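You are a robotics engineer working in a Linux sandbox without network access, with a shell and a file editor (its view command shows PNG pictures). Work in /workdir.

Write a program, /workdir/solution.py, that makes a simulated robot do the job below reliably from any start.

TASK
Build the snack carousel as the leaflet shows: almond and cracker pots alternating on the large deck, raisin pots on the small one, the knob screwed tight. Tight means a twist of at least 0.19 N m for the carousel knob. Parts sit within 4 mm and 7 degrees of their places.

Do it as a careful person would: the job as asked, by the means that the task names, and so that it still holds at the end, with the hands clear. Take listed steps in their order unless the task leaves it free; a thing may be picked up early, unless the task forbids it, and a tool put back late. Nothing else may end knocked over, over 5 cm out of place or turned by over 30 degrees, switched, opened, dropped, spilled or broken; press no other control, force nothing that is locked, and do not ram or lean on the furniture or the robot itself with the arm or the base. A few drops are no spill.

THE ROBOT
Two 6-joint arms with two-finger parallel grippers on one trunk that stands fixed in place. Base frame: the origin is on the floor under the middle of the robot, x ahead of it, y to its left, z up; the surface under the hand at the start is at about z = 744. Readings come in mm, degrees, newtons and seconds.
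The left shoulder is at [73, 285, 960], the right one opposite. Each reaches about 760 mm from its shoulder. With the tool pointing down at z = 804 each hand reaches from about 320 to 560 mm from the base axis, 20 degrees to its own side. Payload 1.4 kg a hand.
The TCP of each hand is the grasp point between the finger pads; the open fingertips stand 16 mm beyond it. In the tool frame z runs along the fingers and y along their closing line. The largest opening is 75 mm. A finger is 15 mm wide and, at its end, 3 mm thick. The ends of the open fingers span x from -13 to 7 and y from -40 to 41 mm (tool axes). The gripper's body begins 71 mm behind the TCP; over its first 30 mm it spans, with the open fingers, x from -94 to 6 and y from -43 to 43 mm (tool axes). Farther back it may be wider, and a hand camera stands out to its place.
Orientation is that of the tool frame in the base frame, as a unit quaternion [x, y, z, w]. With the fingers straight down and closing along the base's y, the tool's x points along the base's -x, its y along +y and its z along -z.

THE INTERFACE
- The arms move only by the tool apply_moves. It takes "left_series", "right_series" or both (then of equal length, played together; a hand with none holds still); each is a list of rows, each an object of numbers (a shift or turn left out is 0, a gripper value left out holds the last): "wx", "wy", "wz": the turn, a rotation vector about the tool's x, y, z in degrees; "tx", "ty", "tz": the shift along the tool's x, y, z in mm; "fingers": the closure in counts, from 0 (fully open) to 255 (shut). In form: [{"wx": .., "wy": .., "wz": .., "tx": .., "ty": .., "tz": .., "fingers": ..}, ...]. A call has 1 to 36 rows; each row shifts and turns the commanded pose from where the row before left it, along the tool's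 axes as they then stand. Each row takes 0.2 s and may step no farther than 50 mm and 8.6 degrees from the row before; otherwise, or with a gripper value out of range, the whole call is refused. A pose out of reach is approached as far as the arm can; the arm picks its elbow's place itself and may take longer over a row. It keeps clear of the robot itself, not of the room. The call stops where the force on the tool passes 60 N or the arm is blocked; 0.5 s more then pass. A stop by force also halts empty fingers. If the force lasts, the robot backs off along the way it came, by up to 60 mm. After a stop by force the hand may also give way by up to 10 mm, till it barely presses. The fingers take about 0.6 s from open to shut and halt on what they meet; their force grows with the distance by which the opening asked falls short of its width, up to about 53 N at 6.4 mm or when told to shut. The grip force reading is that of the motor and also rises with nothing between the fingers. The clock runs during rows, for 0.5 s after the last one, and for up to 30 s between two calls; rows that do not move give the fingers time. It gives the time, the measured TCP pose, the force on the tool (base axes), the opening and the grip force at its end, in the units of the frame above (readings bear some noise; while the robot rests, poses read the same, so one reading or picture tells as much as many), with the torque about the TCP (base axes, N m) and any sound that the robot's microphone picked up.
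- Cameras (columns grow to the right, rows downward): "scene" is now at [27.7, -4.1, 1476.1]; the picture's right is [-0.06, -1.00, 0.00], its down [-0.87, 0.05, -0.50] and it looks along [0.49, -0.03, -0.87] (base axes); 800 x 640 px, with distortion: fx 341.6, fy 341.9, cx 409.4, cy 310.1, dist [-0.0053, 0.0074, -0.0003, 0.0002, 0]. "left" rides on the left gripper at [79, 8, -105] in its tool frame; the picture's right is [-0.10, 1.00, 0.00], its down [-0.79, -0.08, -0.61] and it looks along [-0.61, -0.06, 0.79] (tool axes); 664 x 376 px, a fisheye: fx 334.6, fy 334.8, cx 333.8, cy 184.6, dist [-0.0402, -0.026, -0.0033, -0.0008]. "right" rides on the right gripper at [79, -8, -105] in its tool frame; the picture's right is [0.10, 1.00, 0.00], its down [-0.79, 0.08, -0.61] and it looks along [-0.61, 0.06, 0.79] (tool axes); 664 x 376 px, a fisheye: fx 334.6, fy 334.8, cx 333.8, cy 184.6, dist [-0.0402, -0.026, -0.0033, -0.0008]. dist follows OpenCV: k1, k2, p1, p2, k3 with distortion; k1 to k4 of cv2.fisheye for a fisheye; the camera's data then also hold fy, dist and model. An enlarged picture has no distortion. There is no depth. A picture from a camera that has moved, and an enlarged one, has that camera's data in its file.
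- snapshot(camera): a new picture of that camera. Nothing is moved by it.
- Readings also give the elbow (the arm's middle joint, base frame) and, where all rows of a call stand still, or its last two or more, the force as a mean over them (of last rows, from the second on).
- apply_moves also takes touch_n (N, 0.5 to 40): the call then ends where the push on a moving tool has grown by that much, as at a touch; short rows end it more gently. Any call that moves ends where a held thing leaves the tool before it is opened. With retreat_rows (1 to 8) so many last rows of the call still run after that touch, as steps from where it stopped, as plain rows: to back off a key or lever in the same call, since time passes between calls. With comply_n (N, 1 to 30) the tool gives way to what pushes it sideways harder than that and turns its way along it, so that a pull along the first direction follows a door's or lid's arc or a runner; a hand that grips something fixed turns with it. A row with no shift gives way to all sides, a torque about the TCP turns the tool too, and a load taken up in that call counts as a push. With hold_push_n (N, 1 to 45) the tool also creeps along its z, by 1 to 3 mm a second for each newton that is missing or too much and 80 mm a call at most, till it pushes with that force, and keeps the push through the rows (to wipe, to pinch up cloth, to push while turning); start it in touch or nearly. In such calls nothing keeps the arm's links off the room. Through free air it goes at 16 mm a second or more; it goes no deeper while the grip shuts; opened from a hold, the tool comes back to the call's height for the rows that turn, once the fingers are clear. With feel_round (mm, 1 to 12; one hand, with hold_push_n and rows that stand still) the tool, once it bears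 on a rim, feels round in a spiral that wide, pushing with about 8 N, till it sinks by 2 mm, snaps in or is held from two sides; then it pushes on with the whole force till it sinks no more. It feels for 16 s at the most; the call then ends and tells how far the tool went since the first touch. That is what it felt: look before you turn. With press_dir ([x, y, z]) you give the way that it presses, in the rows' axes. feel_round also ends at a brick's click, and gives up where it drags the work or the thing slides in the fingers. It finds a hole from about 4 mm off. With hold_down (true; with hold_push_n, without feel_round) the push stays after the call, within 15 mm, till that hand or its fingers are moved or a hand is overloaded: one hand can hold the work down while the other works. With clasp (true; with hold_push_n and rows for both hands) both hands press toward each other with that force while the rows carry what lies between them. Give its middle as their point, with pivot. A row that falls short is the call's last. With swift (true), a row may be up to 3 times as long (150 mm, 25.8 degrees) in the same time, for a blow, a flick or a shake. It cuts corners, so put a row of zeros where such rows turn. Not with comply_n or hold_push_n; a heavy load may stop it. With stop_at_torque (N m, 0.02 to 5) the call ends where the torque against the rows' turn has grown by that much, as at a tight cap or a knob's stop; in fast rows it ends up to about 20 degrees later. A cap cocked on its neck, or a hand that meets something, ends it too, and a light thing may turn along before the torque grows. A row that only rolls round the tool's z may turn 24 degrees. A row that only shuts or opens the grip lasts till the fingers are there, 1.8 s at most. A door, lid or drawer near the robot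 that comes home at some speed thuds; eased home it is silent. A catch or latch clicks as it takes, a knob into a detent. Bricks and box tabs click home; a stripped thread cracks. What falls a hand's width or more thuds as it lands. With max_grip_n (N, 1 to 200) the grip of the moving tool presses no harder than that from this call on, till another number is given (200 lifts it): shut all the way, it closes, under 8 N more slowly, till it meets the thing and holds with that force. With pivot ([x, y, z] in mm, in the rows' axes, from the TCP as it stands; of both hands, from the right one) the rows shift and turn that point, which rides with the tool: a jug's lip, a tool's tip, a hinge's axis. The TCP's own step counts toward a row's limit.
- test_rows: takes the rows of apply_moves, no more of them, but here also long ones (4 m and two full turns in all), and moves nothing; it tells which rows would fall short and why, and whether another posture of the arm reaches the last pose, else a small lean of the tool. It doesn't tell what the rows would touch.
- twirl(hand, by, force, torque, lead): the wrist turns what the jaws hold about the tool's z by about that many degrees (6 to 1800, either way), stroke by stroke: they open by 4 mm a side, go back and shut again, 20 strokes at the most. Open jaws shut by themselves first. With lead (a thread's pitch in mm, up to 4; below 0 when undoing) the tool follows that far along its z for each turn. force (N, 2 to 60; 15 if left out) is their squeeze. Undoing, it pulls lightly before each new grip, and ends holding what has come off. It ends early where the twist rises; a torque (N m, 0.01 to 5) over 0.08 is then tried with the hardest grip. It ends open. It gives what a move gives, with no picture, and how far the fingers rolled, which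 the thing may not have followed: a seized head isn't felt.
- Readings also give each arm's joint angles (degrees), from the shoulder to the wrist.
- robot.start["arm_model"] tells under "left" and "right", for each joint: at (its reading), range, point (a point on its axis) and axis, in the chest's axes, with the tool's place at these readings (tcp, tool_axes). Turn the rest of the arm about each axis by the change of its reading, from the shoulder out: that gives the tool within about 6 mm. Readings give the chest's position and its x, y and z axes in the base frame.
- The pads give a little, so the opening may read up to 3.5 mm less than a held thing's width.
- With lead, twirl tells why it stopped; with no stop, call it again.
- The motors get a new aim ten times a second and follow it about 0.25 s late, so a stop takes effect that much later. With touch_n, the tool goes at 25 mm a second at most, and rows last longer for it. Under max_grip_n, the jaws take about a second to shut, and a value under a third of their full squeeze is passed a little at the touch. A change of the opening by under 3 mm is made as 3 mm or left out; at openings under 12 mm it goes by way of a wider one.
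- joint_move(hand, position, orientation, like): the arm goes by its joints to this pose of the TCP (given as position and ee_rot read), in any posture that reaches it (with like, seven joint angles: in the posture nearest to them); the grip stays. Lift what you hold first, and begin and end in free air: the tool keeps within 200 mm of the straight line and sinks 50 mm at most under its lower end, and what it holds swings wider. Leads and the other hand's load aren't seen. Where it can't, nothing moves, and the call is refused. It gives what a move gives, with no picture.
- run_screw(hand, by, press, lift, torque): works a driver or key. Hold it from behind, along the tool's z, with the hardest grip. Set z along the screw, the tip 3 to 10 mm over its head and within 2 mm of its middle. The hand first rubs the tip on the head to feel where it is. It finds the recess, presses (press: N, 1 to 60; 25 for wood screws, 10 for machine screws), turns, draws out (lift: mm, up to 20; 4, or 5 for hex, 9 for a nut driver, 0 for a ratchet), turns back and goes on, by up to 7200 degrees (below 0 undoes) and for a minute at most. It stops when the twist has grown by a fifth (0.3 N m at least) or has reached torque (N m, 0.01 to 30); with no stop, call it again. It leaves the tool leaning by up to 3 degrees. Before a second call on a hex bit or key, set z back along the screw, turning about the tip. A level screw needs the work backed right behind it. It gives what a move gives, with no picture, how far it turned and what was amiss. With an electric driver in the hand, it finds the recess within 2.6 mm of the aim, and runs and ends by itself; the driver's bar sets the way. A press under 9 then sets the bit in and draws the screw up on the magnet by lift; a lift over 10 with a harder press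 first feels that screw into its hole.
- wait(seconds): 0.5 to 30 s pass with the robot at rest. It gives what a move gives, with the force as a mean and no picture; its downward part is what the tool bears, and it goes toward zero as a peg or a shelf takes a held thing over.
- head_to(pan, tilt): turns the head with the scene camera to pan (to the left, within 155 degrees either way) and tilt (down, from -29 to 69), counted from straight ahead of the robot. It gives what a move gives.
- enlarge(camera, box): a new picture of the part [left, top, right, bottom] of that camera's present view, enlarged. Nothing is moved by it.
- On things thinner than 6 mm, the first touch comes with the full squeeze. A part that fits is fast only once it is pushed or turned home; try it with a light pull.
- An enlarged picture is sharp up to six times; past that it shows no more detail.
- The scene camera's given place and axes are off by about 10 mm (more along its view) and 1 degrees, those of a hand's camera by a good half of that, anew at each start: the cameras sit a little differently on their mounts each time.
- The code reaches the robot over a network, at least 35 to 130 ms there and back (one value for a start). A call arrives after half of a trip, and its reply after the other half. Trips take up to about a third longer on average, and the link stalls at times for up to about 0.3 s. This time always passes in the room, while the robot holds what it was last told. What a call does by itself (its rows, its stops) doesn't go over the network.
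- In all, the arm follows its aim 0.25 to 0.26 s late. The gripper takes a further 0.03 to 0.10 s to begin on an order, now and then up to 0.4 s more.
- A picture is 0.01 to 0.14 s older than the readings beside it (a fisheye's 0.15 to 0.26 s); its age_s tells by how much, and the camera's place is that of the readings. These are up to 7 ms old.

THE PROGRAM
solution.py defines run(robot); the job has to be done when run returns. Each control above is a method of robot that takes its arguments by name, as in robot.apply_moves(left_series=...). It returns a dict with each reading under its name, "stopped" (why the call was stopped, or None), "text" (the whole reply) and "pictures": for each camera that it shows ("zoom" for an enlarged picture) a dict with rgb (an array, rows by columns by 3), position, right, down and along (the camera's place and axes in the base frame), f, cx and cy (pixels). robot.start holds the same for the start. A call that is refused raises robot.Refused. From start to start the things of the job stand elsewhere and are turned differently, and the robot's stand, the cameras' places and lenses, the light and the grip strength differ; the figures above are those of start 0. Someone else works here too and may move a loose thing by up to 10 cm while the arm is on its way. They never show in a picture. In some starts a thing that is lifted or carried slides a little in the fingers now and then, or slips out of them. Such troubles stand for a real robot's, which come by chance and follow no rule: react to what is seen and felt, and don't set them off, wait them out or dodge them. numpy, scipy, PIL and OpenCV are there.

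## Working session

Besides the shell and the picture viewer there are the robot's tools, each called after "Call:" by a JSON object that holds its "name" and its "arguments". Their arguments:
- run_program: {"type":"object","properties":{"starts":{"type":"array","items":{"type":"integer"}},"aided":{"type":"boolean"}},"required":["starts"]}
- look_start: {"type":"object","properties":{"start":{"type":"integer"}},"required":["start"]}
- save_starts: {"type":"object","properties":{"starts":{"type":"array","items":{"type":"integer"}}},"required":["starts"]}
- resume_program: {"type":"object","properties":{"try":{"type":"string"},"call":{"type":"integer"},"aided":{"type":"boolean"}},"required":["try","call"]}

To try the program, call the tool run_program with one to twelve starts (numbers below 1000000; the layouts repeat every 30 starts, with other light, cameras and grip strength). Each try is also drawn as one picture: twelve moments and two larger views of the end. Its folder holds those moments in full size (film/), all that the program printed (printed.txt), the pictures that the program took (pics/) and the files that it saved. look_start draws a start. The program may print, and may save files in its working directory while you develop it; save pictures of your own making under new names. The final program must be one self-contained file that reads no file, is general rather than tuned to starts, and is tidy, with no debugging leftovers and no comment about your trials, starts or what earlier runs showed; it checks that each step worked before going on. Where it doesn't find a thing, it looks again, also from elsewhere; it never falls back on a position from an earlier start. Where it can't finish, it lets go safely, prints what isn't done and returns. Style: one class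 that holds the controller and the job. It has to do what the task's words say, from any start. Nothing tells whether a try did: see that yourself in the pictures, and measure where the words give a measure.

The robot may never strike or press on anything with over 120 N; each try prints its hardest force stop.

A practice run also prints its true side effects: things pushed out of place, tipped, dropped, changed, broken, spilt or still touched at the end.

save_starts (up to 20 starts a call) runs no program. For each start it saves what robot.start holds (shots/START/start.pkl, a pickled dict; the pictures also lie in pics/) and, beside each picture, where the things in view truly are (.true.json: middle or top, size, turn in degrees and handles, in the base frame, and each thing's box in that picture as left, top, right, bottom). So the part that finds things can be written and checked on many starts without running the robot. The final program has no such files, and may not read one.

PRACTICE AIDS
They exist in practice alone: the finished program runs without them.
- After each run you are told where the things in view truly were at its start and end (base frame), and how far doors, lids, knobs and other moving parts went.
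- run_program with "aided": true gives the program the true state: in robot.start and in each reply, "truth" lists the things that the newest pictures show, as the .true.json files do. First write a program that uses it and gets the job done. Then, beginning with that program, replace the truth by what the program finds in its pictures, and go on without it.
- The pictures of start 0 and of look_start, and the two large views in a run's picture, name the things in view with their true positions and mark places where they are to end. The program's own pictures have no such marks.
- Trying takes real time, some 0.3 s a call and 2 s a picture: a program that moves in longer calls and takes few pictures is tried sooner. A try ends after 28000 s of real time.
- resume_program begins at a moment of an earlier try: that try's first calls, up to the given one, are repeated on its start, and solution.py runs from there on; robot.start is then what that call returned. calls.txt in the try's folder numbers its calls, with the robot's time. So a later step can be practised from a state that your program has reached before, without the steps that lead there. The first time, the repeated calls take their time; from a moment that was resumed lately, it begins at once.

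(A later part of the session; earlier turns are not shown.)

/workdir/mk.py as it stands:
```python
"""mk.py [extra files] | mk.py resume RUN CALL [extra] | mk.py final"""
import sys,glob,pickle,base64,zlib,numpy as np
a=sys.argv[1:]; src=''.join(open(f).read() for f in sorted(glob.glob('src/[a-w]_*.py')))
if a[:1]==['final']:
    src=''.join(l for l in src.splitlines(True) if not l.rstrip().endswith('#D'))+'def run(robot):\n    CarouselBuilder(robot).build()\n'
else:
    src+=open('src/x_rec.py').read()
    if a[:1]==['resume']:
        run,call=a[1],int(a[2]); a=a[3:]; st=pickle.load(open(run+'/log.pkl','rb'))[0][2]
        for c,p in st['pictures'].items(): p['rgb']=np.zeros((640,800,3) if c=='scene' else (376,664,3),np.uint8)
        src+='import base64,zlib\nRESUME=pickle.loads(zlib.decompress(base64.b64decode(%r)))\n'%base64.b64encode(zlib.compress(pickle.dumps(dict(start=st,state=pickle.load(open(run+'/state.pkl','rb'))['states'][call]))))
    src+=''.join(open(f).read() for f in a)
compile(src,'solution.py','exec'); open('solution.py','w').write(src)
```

```bash
cd /workdir && cat src/w_job.py | grep -v '#D$' | sed -n 400,800p
```

```text
            room = Room([part for part in scene.parts if part not in without], scene.furniture)
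            return Planner(self.arms, room, scene.stops(seat.kind), seat, entry).best(parts)

        if self.holder and self.holder.held.kind == seat.kind:
            return self.holder
        if self.holder:
            self.put_away(self.holder)
        while seat.kind == "large deck" and scene.in_the_sweep():
            self.move_aside(scene.in_the_sweep())
        for _ in range(7):
            parts = [part for part in scene.loose if part.kind == seat.kind]
            parts = [part for part in parts if part in scene.in_the_sweep()] or parts
            if not parts:
                raise Trouble(f"no {seat.kind} is in sight")
            if way := plan(parts):
                arm, part, grip, target = way
                self.take(arm, part, grip)
                if target is seat:
                    return arm
                self.set_down(arm, target)
                continue
            others = [other for other in scene.loose if other not in parts and other.kind not in DECKS]
            others = sorted(others, key=lambda other: min(other.distance(part.middle) for part in parts))[:4]
            if not plan(parts, others):
                break
            self.move_aside(sorted(others, key=lambda other: not plan(parts, [other])))
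        raise Trouble(f"no grip on the {seat.kind} suits its seat")

    def peck(self, arm, rim, offset, touching=False):
        """Lowers the held part toward a rim and past it. Gives where it has got to, counted from the rim."""
        above = shifted(rim, offset + 4 * UP)
        self.glide(arm, above, 4, touching=touching)
        if not touching:
            self.settle(arm, above, 1.0)
        self.glide(arm, shifted(rim, offset - 9 * UP), 3, touching=True)
        return (arm.tool - rim)[:3] @ arm.held.pose[:, 3]

    def insert(self, arm, rim, enough, pecks, touching=False):
        """Lowers the held part at least so far past a rim, and tries beside it when it lands on the rim.
        Gives the tool's pose at the rim's height where it went in, or None."""
        outward = unit((rim[:3, 3] - arm.kinematics.base) * [1, 1, 0])
        for offset in pecks @ [outward, np.cross(UP, outward)]:
            miss = self.peck(arm, rim, offset, touching)
            if miss[2] < -enough:
                return shifted(rim, miss * [1, 1, 0])
        return None

    def feel_in(self, arm):
        self.steer(arm, [arm.tool], touching=True)
        try:
            self.play(arm, [arm.command] * 3, hold_push_n=5, feel_round=2.5, press_dir=(-arm.tool[2, :3]).tolist())
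        finally:
            self.anchor(arm, arm.reading)

    def slide_down(self, arm, shoulder, height):
        """Takes the held part from the stud over the post's shoulder, and on until the tool is at this height."""
        if self.insert(arm, shoulder, 3.5, PECKS, touching=True) is None:
            with contextlib.suppress(Trouble):
                self.feel_in(arm)
            if arm.tool[2, 3] > shoulder[2, 3] - 4:
                raise Trouble(f"the {arm.held.kind} did not go over the post")
        end, way = frame(shoulder[:3, :3], [*arm.tool[:2, 3], height]), arm.tool[2, 3] - height
        for rest in np.linspace(way, 0, 2 + int(abs(way) / 25))[1:]:
            self.glide(arm, shifted(end, rest * UP), 7, touching=True)
            if arm.tool[2, 3] > height + rest + 15:
                break

    # ---- the steps

    def thread(self, kind):
        """Puts a part on the post."""
        scene, foot = self.scene, self.scene.foot
        seat = scene.next_seat(kind)
        entry, stud = foot.top[2] - seat.pose[2, 3], foot.height - foot.drums[1, 3]
        arm = self.fetch(seat, entry)
        tool, short = self.hover(arm, foot, scene.next_seat(kind), entry)
        rim = self.insert(arm, shifted(tool, entry * UP), 3.5, 2 * PECKS)
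        scene.estimate.loosen_together(scene.carousel, 0.5, 0)
        if rim is None:
            raise Trouble(f"the {kind} did not go over the stud")
        self.slide_down(arm, shifted(rim, -stud * UP), tool[2, 3] + short)
        part = scene.next_seat(kind)
        part.pose[:3, :3] = spin(UP, bearing_of(arm.carried.pose[:3, 0]))
        on_foot = inverse(foot.pose) @ part.pose
        scene.stack.append(part)
        scene.estimate.enter(part, [0.3, 0.3, 0.4, 0.2, 0.2, 6 * (kind in DECKS)])
        scene.estimate.loosen_together(scene.carousel, 0.7, 0)
        self.let_go(arm, UP)
        self.confirm(arm, part, lambda: part.at(foot.pose @ on_foot))

    def ring_angles(self, deck):
        """For each of a deck's rings, how far round it is from the handiest place."""
        handy = bearing_of(self.right.kinematics.base - deck.middle)
        return wrapped(bearing_of(deck.drums[2:, :3] @ deck.pose[:3, :3].T) - handy)

    def turn_deck(self, arm, deck, degrees):
        """Turns a deck by the held pot that stands in one of its rings, as far as the arm can."""
        scene, start = self.scene, arm.tool
        riders, pot, shares = scene.riders(deck), arm.carried.middle, np.linspace(-0.3, 1, 9)
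        paths, costs = [np.tile(start, (len(shares), 1, 1))], np.zeros(len(shares))
        for angle in np.linspace(0, degrees, 2 + int(abs(degrees) / 5))[1:]:
            motion = turn_about(deck.middle, spin(UP, angle))
            tools = motion @ turn_about(pot, spin(UP, (shares - 1) * angle)) @ start
            room = Room([part.at(motion @ part.pose) if part in riders else part for part in scene.parts], scene.furniture)
            strains = np.maximum(costs, strain(arm, room, hand_balls(arm, arm.width + 10), tools, shifted(tools, 30 * UP)))
            if strains.min() > 6:
                break
            paths, costs = [*paths, tools], strains
        if len(paths) > 1:
            self.steer(arm, paced(np.array(paths)[:, costs.argmin()], 6, 6), touching=True, press=1)
            turned = bearing_of(arm.carried.middle - deck.middle) - bearing_of(pot - deck.middle)
            scene.turn(deck, turned)

    def place_pot(self):
        """Puts a pot into the handiest free ring of the top deck, and turns the deck on for the next one."""
        scene, deck = self.scene, self.scene.stack[-1]
        ring = min(scene.free_rings(deck), key=lambda ring: abs(self.ring_angles(deck)[ring]))
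        entry = deck.drums[2, 3] - deck.drums[2, 2]
        arm = self.fetch(scene.ring_seat(deck, ring), entry)
        scene.estimate.loosen_together(scene.riders(deck), 0, 2)
        tool, _ = self.hover(arm, deck, scene.ring_seat(deck, ring), entry)
        if self.insert(arm, shifted(tool, entry * UP), 0.6 * entry, 2 * PECKS[:5]) is None:
            raise Trouble("the pot did not go into its ring")
        angles, others = self.ring_angles(deck), [other for other in scene.free_rings(deck) if other != ring]
        if others:
            self.turn_deck(arm, deck, -min(angles[others], key=abs) * 0.8)
        elif deck.kind == "small deck":
            self.turn_deck(arm, deck, wrapped(self.ring_angles(scene.stack[2])[1] - angles[0], 120))
        pot = scene.ring_seat(deck, ring)
        scene.pots.append(pot)
        scene.estimate.enter(pot, [1, 1, 1, 2, 2, 0])
        scene.estimate.loosen_together(scene.carousel, 0.5, 0)
        scene.estimate.loosen_together(scene.riders(deck), 0, 4)
        self.let_go(arm, UP)
        self.confirm(arm, pot, lambda: scene.ring_seat(deck, ring))
        if not others:
            self.park()
            self.look_again()

    def turned(self, tool, degrees):
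        """The tool's pose turned clockwise about the post."""
        return turn_about(self.scene.foot.top, spin(-UP, degrees)) @ tool

    def twist(self, arm, tool, degrees, pace, **options):
        self.steer(arm, paced(self.turned(tool, np.linspace(0, degrees, 2 + int(abs(degrees) / 2))), 10, pace), **options)

    def start_knob(self):
        """Sets the knob on the stud and gives it a first turn."""
        scene, foot = self.scene, self.scene.foot
        arm = self.fetch(scene.next_seat("knob"), LEAD_IN)
        rim = shifted(self.hover(arm, foot, scene.next_seat("knob"), LEAD_IN)[0], LEAD_IN * UP)
        beside_the_hole = self.peck(arm, rim, 5.5 * rim[:3, 1])
        if self.insert(arm, rim, 0.5 * LEAD_IN - beside_the_hole[2], 1.5 * PECKS) is None:
            raise Trouble("the knob did not go onto the stud")
        knob, start = arm.carried, arm.tool
        grip, degrees = longest_stroke(arm, self.room(), knob, inverse(arm.held.pose)[None])
        back = degrees / 2 + turn_of((self.turned(knob.pose @ grip, degrees / 2) @ inverse(start))[:3, :3])[2]
        if degrees > 0:
            with attempting("the knob's first turn"):
                self.twist(arm, shifted(start, -3 * UP), -back, 6, touching=True)
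                self.twist(arm, shifted(knob.pose @ grip, -6 * UP), degrees, 6, touching=True)
        knob.pose = frame(pos=[*foot.top[:2], arm.carried.pose[2, 3]])
        scene.stack.append(knob)
        scene.estimate.enter(knob, [0.5, 0.5, 1.5, 2, 2, 0])
        scene.estimate.loosen_together(scene.carousel, 3, 0)
        self.let_go(arm, UP)

    def find_knob(self, arm):
        """Measures anew where the knob is on the post; turning it may shift the whole carousel."""
        scene, knob, view = self.scene, self.scene.stack[-1], self.hand_view(arm)
        for shift in 0.7, 8:
            scene.estimate.loosen(knob, [0, 0, shift / 2, 0.2, 0.2, 0])
            scene.estimate.loosen_together(scene.carousel, shift, 0)
            if scene.estimate.observe(view, scene.stack[-3:], scene.parts, search=True):
                return
        scene.drop(knob)
        raise Trouble("the knob is not on the post")

    def wrench(self, arm, tool, presses):
        """Turns the gripped knob on, by two degrees under each of these presses, unless it runs free, slips in the
        fingers or is amply tight. Gives how far, and the twist that the knob has held against."""
        self.steer(arm, [tool] * 3, touching=True, press=HOLD_DOWN[0])
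        twists, twist, height = [], 0, arm.tool[2, 3]
        with attempting("wrenching the knob"):
            for degrees, press in zip(itertools.count(2, 2), presses):
                self.steer(arm, [self.turned(tool, degrees)], touching=True, press=press)
                twists.append(arm.torque[2])
                twist = np.convolve(twists, np.ones(3) / 3).max() - TWIST_DOUBT
                if twist > 1.6 * TIGHT or twist < SEATED and degrees > 8 or arm.tool[2, 3] < height - 5:
                    break
        return degrees, twist

    def run_down(self, arm, tool, degrees):
        """Turns the gripped knob by so many degrees, or until it resists. Gives how far, and the twist."""
        self.steer(arm, [tool] * 3, touching=True, press=HOLD_DOWN[0])
        try:
            self.twist(arm, tool, degrees, 4 if self.scene.knob_gap < 5 else 7, touching=True, press=HOLD_DOWN[0], stop_at_torque=0.2)
        except Trouble:
            done = -turn_of((arm.tool @ inverse(tool))[:3, :3])[2]
            more, twist = self.wrench(arm, self.turned(tool, done), HOLD_DOWN[:1] * int(np.clip((degrees + 3 - done) / 2, 1, 8)))
            return done + more, twist
        return degrees, min(arm.torque[2] - TWIST_DOUBT, TIGHT)

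    def stroke(self, arm, grip, degrees, seated):
        """Grips the knob, runs it down or, if it is seated, wrenches it, and lets go. Gives how far, and the twist."""
        knob = self.scene.stack[-1]
        tool = shifted(grip, knob.pose[:3, 3])
        self.settle(arm, tool, 1.0, 1)
        self.set_fingers(arm, 0, 5, max_grip_n=200)
        if not arm.spans(knob):
            raise Trouble("the fingers missed the knob")
        degrees, twist = self.wrench(arm, tool, HOLD_DOWN) if seated else self.run_down(arm, tool, degrees)
        self.steer(arm, [self.turned(tool, degrees)] * int(1 - arm.load / 0.3), touching=True)
        self.set_fingers(arm, opening_for(knob, 9))
        knob.pose = shifted(knob.pose, -degrees / 360 * PITCH * UP)
        return degrees, twist

    def reach_knob(self, arm, grip):
        """Brings the open fingers round the knob."""
        knob = self.scene.stack[-1]
        tool = shifted(grip, knob.pose[:3, 3])
        self.come_to(arm, tool, way_out(tool), 25, opening_for(knob, 9))
        self.find_knob(arm)
        self.glide(arm, shifted(grip, knob.pose[:3, 3]), 6)

    def leave_knob(self, arm):
        self.find_knob(arm)
        self.glide(arm, self.staging(arm, arm.tool, way_out(arm.tool), 25))

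    def screw_down(self, arm, grip, degrees):
        """Turns the knob onto its seat, in strokes of so many degrees that begin at this grip."""
        knob, turned, twist = self.scene.stack[-1], degrees, 0
        self.park(but=arm)
        self.reach_knob(arm, clockwise(degrees) @ grip)
        for count in range(int(3000 / degrees)):
            seated = twist > SEATED
            begin = degrees / 2 - len(HOLD_DOWN) if seated else 0
            if count % 3 == 0:
                self.find_knob(arm)
            self.twist(arm, shifted(clockwise(turned) @ grip, knob.pose[:3, 3]), begin - turned, 7.3)
            if count % 3 != 2 or seated:
                self.find_knob(arm)
            more, twist = self.stroke(arm, clockwise(begin) @ grip, degrees, seated)
            turned = begin + more
            if twist > (SEATED if seated else SURELY_TIGHT):
                break
        self.leave_knob(arm)
        if twist < SEATED or self.scene.knob_gap > 6:
            raise Trouble("the knob does not come down to its seat")
        self.knob_twist = max(self.knob_twist, twist)

    def hold_down(self, arm, others):
        """Presses shut fingers on the small deck, clear of these poses of the other hand. Gives the tool's pose."""
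        scene, other, deck = self.scene, self.other(arm), self.scene.decks[-1]
        middles, radii = arm_balls(other, other.solve(others)[0], hand_balls(other, opening_for(scene.stack[-1], 9)))
        rest = pressing_pose(arm, Room(scene.parts, scene.furniture, balls=(np.vstack(middles), np.tile(radii, len(others)))), deck)
        tool = deck.pose @ rest
        self.come_to(arm, shifted(tool, 10 * UP), -tool[:3, 2], 40, 0)
        scene.estimate.loosen_together(scene.riders(deck), 0, 3)
        if scene.fit([self.look(arm)], scene.riders(deck)) < 0.45:
            raise Trouble("the small deck is not as it was")
        tool = deck.pose @ rest
        self.glide(arm, shifted(tool, 10 * UP), 6)
        self.glide(arm, shifted(tool, 2 * UP), 3, touching=True)
        self.steer(arm, [shifted(tool, 2 * UP)] * 6, touching=True, press=14)
        if abs(arm.tool[2, 3] - tool[2, 3]) > 14:
            raise Trouble("the fingers do not rest on the small deck")
        return tool

    def wrench_with_both_hands(self, arm, grip):
        """Wrenches the seated knob while the other hand holds the carousel down, so that its foot does not turn along."""
        helper, knob, degrees = self.other(arm), self.scene.stack[-1], 2 * len(HOLD_DOWN)
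        self.park()
        self.head_view()
        tools = self.turned(shifted(grip, knob.pose[:3, 3]), np.linspace(0, degrees, 3))
        rest = self.hold_down(helper, np.vstack([tools, shifted(tools, 35 * way_out(tools))]))
        self.reach_knob(arm, grip)
        self.find_knob(arm)
        self.knob_twist = max(self.knob_twist, self.stroke(arm, grip, degrees, seated=True)[1])
        self.leave_knob(arm)
        self.park(but=helper)
        self.steer(helper, [shifted(rest, 2 * UP)] * 6, touching=True)
        self.glide(helper, shifted(rest, 12 * UP), 5, touching=True)
        self.glide(helper, self.staging(helper, helper.tool, -rest[:3, 2], 40))

    def tighten_knob(self):
        scene, knob = self.scene, self.scene.stack[-1]
        room = Room([part for part in scene.parts if part is not knob], scene.furniture)
        grips = np.array([grip_on(knob, lean, *HOLDS["knob"][0][:2]) for lean in range(-70, 31, 5)])
        knob.pose = frame(pos=knob.pose[:3, 3])
        arm, (grip, degrees) = max(((arm, longest_stroke(arm, room, knob, grips)) for arm in self.arms), key=lambda way: way[1][1])
        if degrees < 2 * len(HOLD_DOWN):
            raise Trouble("no hand can turn the knob where it is")
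        self.screw_down(arm, grip, degrees)
        for enough in SURELY_TIGHT, TIGHT:
            if self.knob_twist <= enough:
                self.wrench_with_both_hands(arm, clockwise(degrees / 2 - len(HOLD_DOWN)) @ grip)

    # ---- the whole job

    def next_step(self):
        """Adds the next part to the carousel. Tells whether the carousel is finished with that."""
        kind = self.scene.next_kind
        if kind == "pot":
            self.place_pot()
        elif kind == "knob":
            self.start_knob()
        elif kind:
            self.thread(kind)
        else:
            self.tighten_knob()
        return not kind

    def lift_clear(self, arm):
        """Lifts a hand clear. A held part that is caught, so that it does not come up, is left where it is."""
        start = arm.tool
        self.glide(arm, shifted(start, 25 * UP), touching=True)
        if arm.held and (arm.tool - start)[2, 3] < 8:
            self.scene.last_seen[arm.held.kind] = start[:3, 3]
            self.let_go(arm, UP)
        else:
            self.glide(arm, self.staging(arm, arm.tool, UP, 0))

    def withdraw(self, keep_hold=False):
        """After a mishap: sets down what is held, unless it is to be kept, and gets the empty hands clear."""
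        for arm in self.arms:
            if arm.held and not arm.spans(arm.held):
                self.scene.last_seen[arm.held.kind] = arm.tool[:3, 3]
                arm.held, arm.load = None, 0
            if norm(arm.joints - PARKED) > 12:
                if not arm.held:
                    self.set_fingers(arm, arm.width + 11)
                with attempting("lifting the hand"):
                    self.lift_clear(arm)
        self.park(but=self.holder)
        if self.holder and not keep_hold:
            self.put_away(self.holder)
            self.park()

    def report(self, finished):
        """Prints what is not done."""
        scene = self.scene
        undone = [f"put on the {kind}" for kind in ORDER[len(scene.carousel) - 1 if scene else 0:]]
        if finished:
            self.park()
            undone = [f"check the {part.kind}, which is not seen at its place" for part in scene.lost([self.head_view()], scene.pots, 0.5)]
        if self.knob_twist <= TIGHT:
            undone.append("screw the knob tight")
        print("Not done: " + ", ".join(undone) if undone else f"The carousel is built; its knob has held {self.knob_twist:.2f} N m.")

    def build(self):
        for pan, tilt in (0, 57), (4, 52), (-4, 61):
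            with attempting("finding the parts"):
                self.survey(pan, tilt)
                break
        finished, failures = False, 0
        while self.scene and not finished and failures < 8:
            failures += 1
            with attempting(self.scene.next_kind or "tightening"):
                if failures > 1 or self.scene.missing():
                    self.withdraw(keep_hold=failures % 2 == 0)
                    if not self.holder:
                        self.look_again()
                finished, failures = self.next_step(), 0
        for _ in range(0 if finished or not self.scene else 3):
            with attempting("letting go"):
                self.withdraw()
        with attempting("the last look"):
            self.report(finished)
```

```bash
cd /workdir && export OMP_NUM_THREADS=1 OPENBLAS_NUM_THREADS=1 && cat findtest.py | head -50; nproc; free -g; ls runs | tail -40
```

```text
"""findtest.py RUN... : replays the survey of recorded runs"""
import sys,time; from data import *; load()
def recorded(run,upto=None):
    L=pickle.load(open(run+'/log.pkl','rb')); F=pics(run)[3:]; st=dict(L[0][2]); st['pictures']={c:pic(run+f'/pics/000_{c}.png') for c in('left','right','scene')}
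    class R: start=st
    x=CarouselBuilder(R); V={'scene':[],'left':[],'right':[]}; i=0
    for n,(name,k,r) in list(enumerate(L))[1:upto]:
        for a in x.arms:
            if a.side+'_position' in r: a.read(r)
        if r['pictures']:
            c=k['camera']; p=pic(F[i]); i+=1
            if c!='scene': a=getattr(x,c); p=View(p,a); p.pose=a.camera(p)[0]; p.block_fingers(); p.n=n
            V[c].append(p)
    return x,V
def compare(S,s):
    T=truth(s%30); out=[]
    P=[(p,min([t for t in T if KIND.get(t['name'],t['name'])==p.kind] or T,key=lambda t:norm(np.array(t['centre'])-p.middle))) for p in S.loose]
    A=np.array([p.middle for p,t in P]); B=np.array([t['centre'] for p,t in P]); w=np.ones(len(A))
    for _ in range(6):
        a,b=np.average(A,0,w),np.average(B,0,w); R=Rotation.align_vectors(A-a,B-b,w)[0]; D=A-a-R.apply(B-b); w=1/(1+norm(D)**2/4)**2
    return 'med %.1f '%np.median(norm(D))+' '.join('%s%s/%d(%d)'%(p.kind,d.round(),p.tilt,t['tilt']) for (p,t),d in zip(P,D) if norm(d)>3 or min(abs(p.tilt-t['tilt']),abs(180-p.tilt-t['tilt']))>5)+' missing %s'%S.missing()
if __name__=='__main__':
  for run in [r for a in sys.argv[1:] for r in sorted(glob.glob('runs/'+a))]:
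    end=min(pickle.load(open(run+'/state.pkl','rb'))['states'] or [10**6]); x,V=recorded(run,end+1); t=time.time(); W=dict(V)
    x.call=lambda*a,**k:0; x.clear_view=x.look_again=lambda:0; x.overhead_view=lambda:overhead(V['scene'][:3]); x.tour=lambda arm,*a,**k:W.pop(arm.side,[])
    x.survey(0,57); s=int(run.split('start')[1])
    print(run,'%.0fs scale %.4f (%.4f)'%(time.time()-t,x.scene.scale,true_scale(truth(s%30))),compare(x.scene,s))
    for a in x.arms: print(a.errors)
1
               total        used        free      shared  buff/cache   available
Mem:               3           0           3           0           0           3
Swap:              0           0           0
030_start146
030_start150
030_start156
030_start169
030_start170
030_start171
030_start173
031_start171
031_start40
032_start171
033_start142
033_start155
033_start160
033_start163
033_start164
033_start199
033_start201
033_start70
034_start199
035_start210
035_start211
035_start212
035_start213
035_start214
035_start215
035_start216
035_start217
036_start218
036_start219
036_start220
036_start221
036_start222
036_start223
036_start224
036_start225
037_start199
038_start220
038_start230
038_start234
038_start239
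```

```bash
cd /workdir && export OMP_NUM_THREADS=1 OPENBLAS_NUM_THREADS=1 && python3 mk.py && timeout 540 python3 findtest.py '038_start*' '033_start16*' 2>&1 | grep runs/ ; python3 mk.py final; tail -3 solution.py
```

```text
runs/038_start220 29s scale 0.9546 (0.9609) med 0.7  missing {}
runs/038_start230 187s scale 1.0766 (1.0838) med 0.7 small deck[ 0. -3.  0.]/0(0) cracker pot[ -5. -13.  -0.]/91(90) short spacer[ 1. -4. -1.]/89(90) missing {}
runs/038_start234 94s scale 0.9725 (0.9749) med 0.7  missing {}
runs/038_start239 25s scale 1.0282 (1.0251) med 1.2 small deck[ 1.  3. -0.]/0(0) cracker pot[ 4. 23. -6.]/0(18) missing {}
runs/033_start160 35s scale 0.9519 (0.9609) med 0.8 raisin pot[8. 0. 1.]/90(90) almond pot[-1. 18. -6.]/0(18) missing {}
runs/033_start163 53s scale 1.0271 (1.0307) med 0.7 raisin pot[ 7.  1. -0.]/89(90) raisin pot[ 2. -4. -0.]/91(90) long spacer[  6. -28.   1.]/92(90) missing {}
runs/033_start164 28s scale 0.9778 (0.9804) med 0.8 collar[ 0. -3. -4.]/0(20) missing {}

def run(robot):
    CarouselBuilder(robot).build()
```

```bash
cd /workdir && python3 mk.py final && cp solution.py final_39.py && rm -rf src_bak39 && cp -r src src_bak39 && grep -n "print(\|open(\|pickle\|#D" solution.py; tail -3 solution.py; ls runs | tail -3
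```

```text
1819:        print(f"Trouble ({step}): {trouble}")
2543:        print("Not done: " + ", ".join(undone) if undone else f"The carousel is built; its knob has held {self.knob_twist:.2f} N m.")

def run(robot):
    CarouselBuilder(robot).build()
038_start230
038_start234
038_start239
```

Call:
{"name": "run_program", "arguments": {"starts": [226,227,228,229,260,250]}}

```text
start 226: the program ran to its end; ended at 1619 s after 798 calls; force stops 0; side effects: none; picture: runs/039_start226/film.png
truly, at the start (base frame, mm): thrust bearing middle [368.0, -195.0, 757.0], turned 179.0 degrees; large deck middle [422.0, 248.0, 769.0], turned -82.0 degrees; almond pot middle [595.0, -115.0, 778.0], turned 112.0 degrees; cracker pot middle [568.0, -199.0, 781.0], turned -88.0 degrees; almond pot middle [559.0, -401.0, 781.0], turned -124.0 degrees; cracker pot middle [544.0, -295.0, 781.0], turned 84.0 degrees; almond pot middle [466.0, -222.0, 781.0], turned -116.0 degrees; cracker pot middle [460.0, -143.0, 781.0], turned -156.0 degrees; long spacer middle [452.0, -85.0, 762.0], turned -130.0 degrees; small deck middle [399.0, 479.0, 767.0], turned -65.0 degrees; raisin pot middle [554.0, -489.0, 774.0], turned -130.0 degrees; raisin pot middle [472.0, -300.0, 774.0], turned -76.0 degrees; raisin pot middle [357.0, -472.0, 769.0], turned 34.0 degrees; short spacer middle [366.0, -137.0, 760.0], turned -28.0 degrees; brass collar middle [499.0, -473.0, 755.0], turned 100.0 degrees; carousel knob middle [475.0, -398.0, 771.0], turned 96.0 degrees
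truly, at the end (base frame, mm): large deck middle [465.0, 29.0, 795.0], turned -172.0 degrees; almond pot middle [475.0, -40.0, 814.0], turned 169.0 degrees; cracker pot middle [409.0, -13.0, 814.0], turned -23.0 degrees; almond pot middle [401.0, 56.0, 814.0], turned -100.0 degrees; cracker pot middle [455.0, 98.0, 814.0], turned 31.0 degrees; cracker pot middle [530.0, 2.0, 814.0], turned -148.0 degrees; small deck middle [465.0, 28.0, 872.0], turned -58.0 degrees; raisin pot middle [423.0, 1.0, 886.0], turned -33.0 degrees; raisin pot middle [464.0, 77.0, 886.0], turned 77.0 degrees; raisin pot middle [509.0, 6.0, 886.0], turned -141.0 degrees; short spacer middle [465.0, 28.0, 898.0], turned 51.0 degrees; brass collar middle [465.0, 28.0, 912.0], turned -156.0 degrees; carousel knob middle [465.0, 28.0, 939.0], turned 65.0 degrees
Trouble (long spacer): something is not where it was
Trouble (small deck): stopped in row 14 (left hand): the held thing left the tool; the commanded pose is now the measured one
The carousel is built; its knob has held 0.32 N m.

start 227: the program ran to its end; ended at 267 s after 108 calls; force stops 0; side effects: none; picture: runs/039_start227/film.png
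truly, at the start (base frame, mm): thrust bearing middle [351.0, -158.0, 763.0], turned -88.0 degrees; large deck middle [350.0, 243.0, 775.0], turned 93.0 degrees; almond pot middle [534.0, -93.0, 788.0], turned 58.0 degrees; cracker pot middle [533.0, -185.0, 788.0], turned 6.0 degrees; almond pot middle [531.0, -376.0, 788.0], turned 121.0 degrees; cracker pot middle [537.0, -287.0, 788.0], turned 141.0 degrees; almond pot middle [452.0, -212.0, 788.0], turned -119.0 degrees; cracker pot middle [433.0, -126.0, 788.0], turned 167.0 degrees; long spacer middle [363.0, -197.0, 778.0], turned -102.0 degrees; small deck middle [457.0, 488.0, 773.0], turned 9.0 degrees; raisin pot middle [559.0, -491.0, 781.0], turned -101.0 degrees; raisin pot middle [453.0, -295.0, 781.0], turned -79.0 degrees; raisin pot middle [293.0, -340.0, 768.0], turned 86.0 degrees; short spacer middle [357.0, -102.0, 766.0], turned 55.0 degrees; brass collar middle [374.0, -403.0, 761.0], turned 66.0 degrees; carousel knob middle [441.0, -465.0, 778.0], turned -56.0 degrees
truly, at the end (base frame, mm): thrust bearing middle [351.0, -158.0, 763.0], turned -88.0 degrees; large deck middle [350.0, 243.0, 775.0], turned 93.0 degrees; almond pot middle [534.0, -93.0, 788.0], turned 58.0 degrees; cracker pot middle [533.0, -185.0, 788.0], turned 6.0 degrees; almond pot middle [531.0, -376.0, 788.0], turned 121.0 degrees; cracker pot middle [537.0, -287.0, 788.0], turned 141.0 degrees; almond pot middle [452.0, -212.0, 788.0], turned -119.0 degrees; cracker pot middle [433.0, -126.0, 788.0], turned 167.0 degrees; long spacer middle [363.0, -197.0, 778.0], turned -102.0 degrees; small deck middle [457.0, 488.0, 773.0], turned 9.0 degrees; raisin pot middle [559.0, -491.0, 781.0], turned -101.0 degrees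; raisin pot middle [453.0, -295.0, 781.0], turned -79.0 degrees; raisin pot middle [293.0, -340.0, 768.0], turned 86.0 degrees; short spacer middle [357.0, -102.0, 766.0], turned 55.0 degrees; brass collar middle [374.0, -403.0, 761.0], turned 66.0 degrees; carousel knob middle [441.0, -465.0, 778.0], turned -56.0 degrees
Trouble (bearing): no grip on the bearing suits its seat
Trouble (bearing): no grip on the bearing suits its seat
Trouble (bearing): no grip on the bearing suits its seat
Trouble (bearing): no grip on the bearing suits its seat
Trouble (bearing): no grip on the bearing suits its seat
Trouble (bearing): no grip on the bearing suits its seat
Trouble (bearing): no grip on the bearing suits its seat
Trouble (bearing): no grip on the bearing suits its seat
Not done: put on the bearing, put on the large deck, put on the pot, put on the pot, put on the pot, put on the pot, put on the pot, put on the pot, put on the long spacer, put on the small deck, put on the pot, put on the pot, put on the pot, put on the short spacer, put on the collar, put on the knob, screw the knob tight

start 228: the program ran to its end; ended at 1732 s after 786 calls; force stops 0; side effects: none; picture: runs/039_start228/film.png
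truly, at the start (base frame, mm): thrust bearing middle [370.0, -99.0, 740.0], turned 4.0 degrees; large deck middle [404.0, 238.0, 762.0], turned 155.0 degrees; almond pot middle [561.0, -146.0, 772.0], turned 3.0 degrees; cracker pot middle [565.0, -221.0, 772.0], turned 43.0 degrees; almond pot middle [490.0, -381.0, 772.0], turned 109.0 degrees; cracker pot middle [348.0, -200.0, 757.0], turned 94.0 degrees; almond pot middle [496.0, -225.0, 772.0], turned -117.0 degrees; cracker pot middle [481.0, -93.0, 768.0], turned 85.0 degrees; long spacer middle [570.0, -47.0, 753.0], turned 5.0 degrees; small deck middle [294.0, 487.0, 760.0], turned 6.0 degrees; raisin pot middle [658.0, -440.0, 753.0], turned 85.0 degrees; raisin pot middle [550.0, -316.0, 765.0], turned -1.0 degrees; raisin pot middle [360.0, -486.0, 753.0], turned 91.0 degrees; short spacer middle [430.0, -305.0, 751.0], turned -87.0 degrees; brass collar middle [434.0, -380.0, 747.0], turned -87.0 degrees; carousel knob middle [506.0, -466.0, 762.0], turned 129.0 degrees
truly, at the end (base frame, mm): large deck middle [459.0, 27.0, 785.0], turned 124.0 degrees; almond pot middle [520.0, -3.0, 804.0], turned -153.0 degrees; cracker pot middle [399.0, 58.0, 804.0], turned -178.0 degrees; almond pot middle [402.0, -10.0, 804.0], turned 179.0 degrees; cracker pot middle [463.0, -41.0, 804.0], turned -6.0 degrees; almond pot middle [455.0, 95.0, 804.0], turned -17.0 degrees; cracker pot middle [516.0, 65.0, 804.0], turned 143.0 degrees; small deck middle [460.0, 27.0, 859.0], turned 3.0 degrees; raisin pot middle [418.0, 50.0, 873.0], turned 60.0 degrees; raisin pot middle [500.0, 53.0, 873.0], turned -99.0 degrees; raisin pot middle [463.0, -22.0, 873.0], turned -37.0 degrees; short spacer middle [460.0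, 28.0, 884.0], turned 0.0 degrees; brass collar middle [460.0, 28.0, 898.0], turned -2.0 degrees; carousel knob middle [459.0, 27.0, 923.0], turned -115.0 degrees
Trouble (collar): something is not where it was
The carousel is built; its knob has held 0.27 N m.

start 229: the program ran to its end; ended at 1682 s after 824 calls; force stops 0; side effects: none; picture: runs/039_start229/film.png
truly, at the start (base frame, mm): thrust bearing middle [387.0, -204.0, 751.0], turned -80.0 degrees; large deck middle [352.0, 250.0, 765.0], turned -93.0 degrees; almond pot middle [497.0, -280.0, 777.0], turned -10.0 degrees; cracker pot middle [579.0, -255.0, 777.0], turned 20.0 degrees; almond pot middle [581.0, -425.0, 777.0], turned 130.0 degrees; cracker pot middle [591.0, -323.0, 777.0], turned 36.0 degrees; almond pot middle [388.0, -385.0, 777.0], turned -61.0 degrees; cracker pot middle [463.0, -191.0, 777.0], turned -150.0 degrees; long spacer middle [401.0, -287.0, 766.0], turned -80.0 degrees; small deck middle [420.0, 462.0, 763.0], turned -30.0 degrees; raisin pot middle [622.0, -514.0, 769.0], turned -107.0 degrees; raisin pot middle [491.0, -356.0, 769.0], turned -70.0 degrees; raisin pot middle [455.0, -491.0, 769.0], turned -171.0 degrees; short spacer middle [515.0, -151.0, 754.0], turned 135.0 degrees; brass collar middle [475.0, -426.0, 750.0], turned 31.0 degrees; carousel knob middle [554.0, -491.0, 766.0], turned 56.0 degrees
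truly, at the end (base frame, mm): large deck middle [453.0, -28.0, 792.0], turned 59.0 degrees; almond pot middle [516.0, -66.0, 812.0], turned 16.0 degrees; cracker pot middle [389.0, 10.0, 812.0], turned 155.0 degrees; almond pot middle [453.0, 46.0, 812.0], turned 70.0 degrees; cracker pot middle [452.0, -103.0, 812.0], turned 68.0 degrees; almond pot middle [387.0, -64.0, 812.0], turned -126.0 degrees; cracker pot middle [517.0, 8.0, 812.0], turned -124.0 degrees; small deck middle [454.0, -28.0, 873.0], turned -5.0 degrees; raisin pot middle [409.0, 2.0, 888.0], turned -84.0 degrees; raisin pot middle [501.0, -6.0, 888.0], turned -165.0 degrees; raisin pot middle [450.0, -82.0, 888.0], turned -90.0 degrees; short spacer middle [454.0, -29.0, 901.0], turned 39.0 degrees; brass collar middle [453.0, -28.0, 916.0], turned 81.0 degrees; carousel knob middle [453.0, -29.0, 944.0], turned 32.0 degrees
Trouble (bearing): stopped in row 4 (right hand): the held thing left the tool; the commanded pose is now the measured one
Trouble (pot): stopped in row 5 (right hand): the held thing left the tool; the commanded pose is now the measured one
The carousel is built; its knob has held 0.27 N m.

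start 260: the program ran to its end; ended at 1903 s after 994 calls; force stops 0; side effects: none; picture: runs/039_start260/film.png
truly, at the start (base frame, mm): thrust bearing middle [449.0, -75.0, 750.0], turned -89.0 degrees; large deck middle [486.0, 336.0, 764.0], turned -75.0 degrees; almond pot middle [667.0, -92.0, 774.0], turned 10.0 degrees; cracker pot middle [694.0, -149.0, 760.0], turned -88.0 degrees; almond pot middle [534.0, -361.0, 776.0], turned 25.0 degrees; cracker pot middle [437.0, -200.0, 776.0], turned 149.0 degrees; almond pot middle [528.0, -157.0, 776.0], turned -119.0 degrees; cracker pot middle [528.0, -20.0, 775.0], turned 94.0 degrees; long spacer middle [607.0, -36.0, 766.0], turned -53.0 degrees; small deck middle [452.0, 566.0, 762.0], turned -81.0 degrees; raisin pot middle [499.0, -436.0, 769.0], turned -7.0 degrees; raisin pot middle [519.0, -259.0, 769.0], turned 46.0 degrees; raisin pot middle [442.0, -369.0, 769.0], turned -63.0 degrees; short spacer middle [435.0, -4.0, 747.0], turned -4.0 degrees; brass collar middle [601.0, -369.0, 749.0], turned -35.0 degrees; carousel knob middle [629.0, -448.0, 766.0], turned -100.0 degrees
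truly, at the end (base frame, mm): large deck middle [549.0, 77.0, 792.0], turned -91.0 degrees; almond pot middle [511.0, 143.0, 812.0], turned 20.0 degrees; cracker pot middle [472.0, 78.0, 812.0], turned -161.0 degrees; cracker pot middle [587.0, 142.0, 812.0], turned 20.0 degrees; almond pot middle [510.0, 12.0, 812.0], turned 13.0 degrees; cracker pot middle [586.0, 12.0, 812.0], turned -45.0 degrees; small deck middle [549.0, 76.0, 874.0], turned -98.0 degrees; raisin pot middle [581.0, 120.0, 889.0], turned 113.0 degrees; raisin pot middle [569.0, 28.0, 889.0], turned 105.0 degrees; raisin pot middle [495.0, 85.0, 889.0], turned -21.0 degrees; short spacer middle [549.0, 77.0, 902.0], turned 69.0 degrees; brass collar middle [549.0, 77.0, 917.0], turned -9.0 degrees; carousel knob middle [549.0, 76.0, 946.0], turned -111.0 degrees
Trouble (pot): something is not where it was
Trouble (collar): something is not where it was
The carousel is built; its knob has held 0.42 N m.

start 250: the program ran to its end; ended at 1339 s after 776 calls; force stops 0; side effects: none; picture: runs/039_start250/film.png
truly, at the start (base frame, mm): thrust bearing middle [507.0, -177.0, 750.0], turned -40.0 degrees; large deck middle [559.0, 173.0, 762.0], turned 176.0 degrees; almond pot middle [667.0, -136.0, 768.0], turned -52.0 degrees; cracker pot middle [564.0, -395.0, 773.0], turned 36.0 degrees; almond pot middle [657.0, -419.0, 773.0], turned 120.0 degrees; cracker pot middle [657.0, -344.0, 773.0], turned 80.0 degrees; almond pot middle [482.0, -99.0, 764.0], turned -12.0 degrees; cracker pot middle [587.0, -194.0, 773.0], turned -160.0 degrees; long spacer middle [500.0, -384.0, 763.0], turned 156.0 degrees; small deck middle [600.0, 453.0, 761.0], turned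 -154.0 degrees; raisin pot middle [698.0, -555.0, 757.0], turned -50.0 degrees; raisin pot middle [574.0, -296.0, 766.0], turned 156.0 degrees; raisin pot middle [437.0, -457.0, 754.0], turned -90.0 degrees; short spacer middle [520.0, -318.0, 753.0], turned -65.0 degrees; brass collar middle [484.0, -511.0, 747.0], turned 170.0 degrees; carousel knob middle [547.0, -497.0, 763.0], turned 68.0 degrees
truly, at the end (base frame, mm): large deck middle [599.0, -24.0, 786.0], turned -102.0 degrees; almond pot middle [578.0, 39.0, 804.0], turned -113.0 degrees; cracker pot middle [643.0, 26.0, 804.0], turned -62.0 degrees; almond pot middle [555.0, -73.0, 804.0], turned 173.0 degrees; cracker pot middle [534.0, -10.0, 804.0], turned 101.0 degrees; cracker pot middle [619.0, -87.0, 804.0], turned -42.0 degrees; small deck middle [600.0, -25.0, 859.0], turned 9.0 degrees; raisin pot middle [556.0, -8.0, 873.0], turned -58.0 degrees; raisin pot middle [637.0, 4.0, 873.0], turned -80.0 degrees; raisin pot middle [607.0, -73.0, 873.0], turned 19.0 degrees; short spacer middle [599.0, -24.0, 884.0], turned -12.0 degrees; brass collar middle [483.0, -511.0, 747.0], turned 169.0 degrees; carousel knob middle [547.0, -497.0, 763.0], turned 68.0 degrees
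Trouble (pot): something is not where it was
Trouble (small deck): stopped in row 6 (left hand): the held thing left the tool; the commanded pose is now the measured one
Trouble (pot): the pot did not go into its ring
Trouble (pot): stopped in row 6 (right hand): the held thing left the tool; the commanded pose is now the measured one
Trouble (pot): something is not where it was
Trouble (collar): no grip on the collar suits its seat
Trouble (collar): no grip on the collar suits its seat
Trouble (collar): no grip on the collar suits its seat
Trouble (collar): no grip on the collar suits its seat
Trouble (collar): no grip on the collar suits its seat
Trouble (collar): no grip on the collar suits its seat
Trouble (collar): no grip on the collar suits its seat
Trouble (collar): no grip on the collar suits its seat
Not done: put on the collar, put on the knob, screw the knob tight
```

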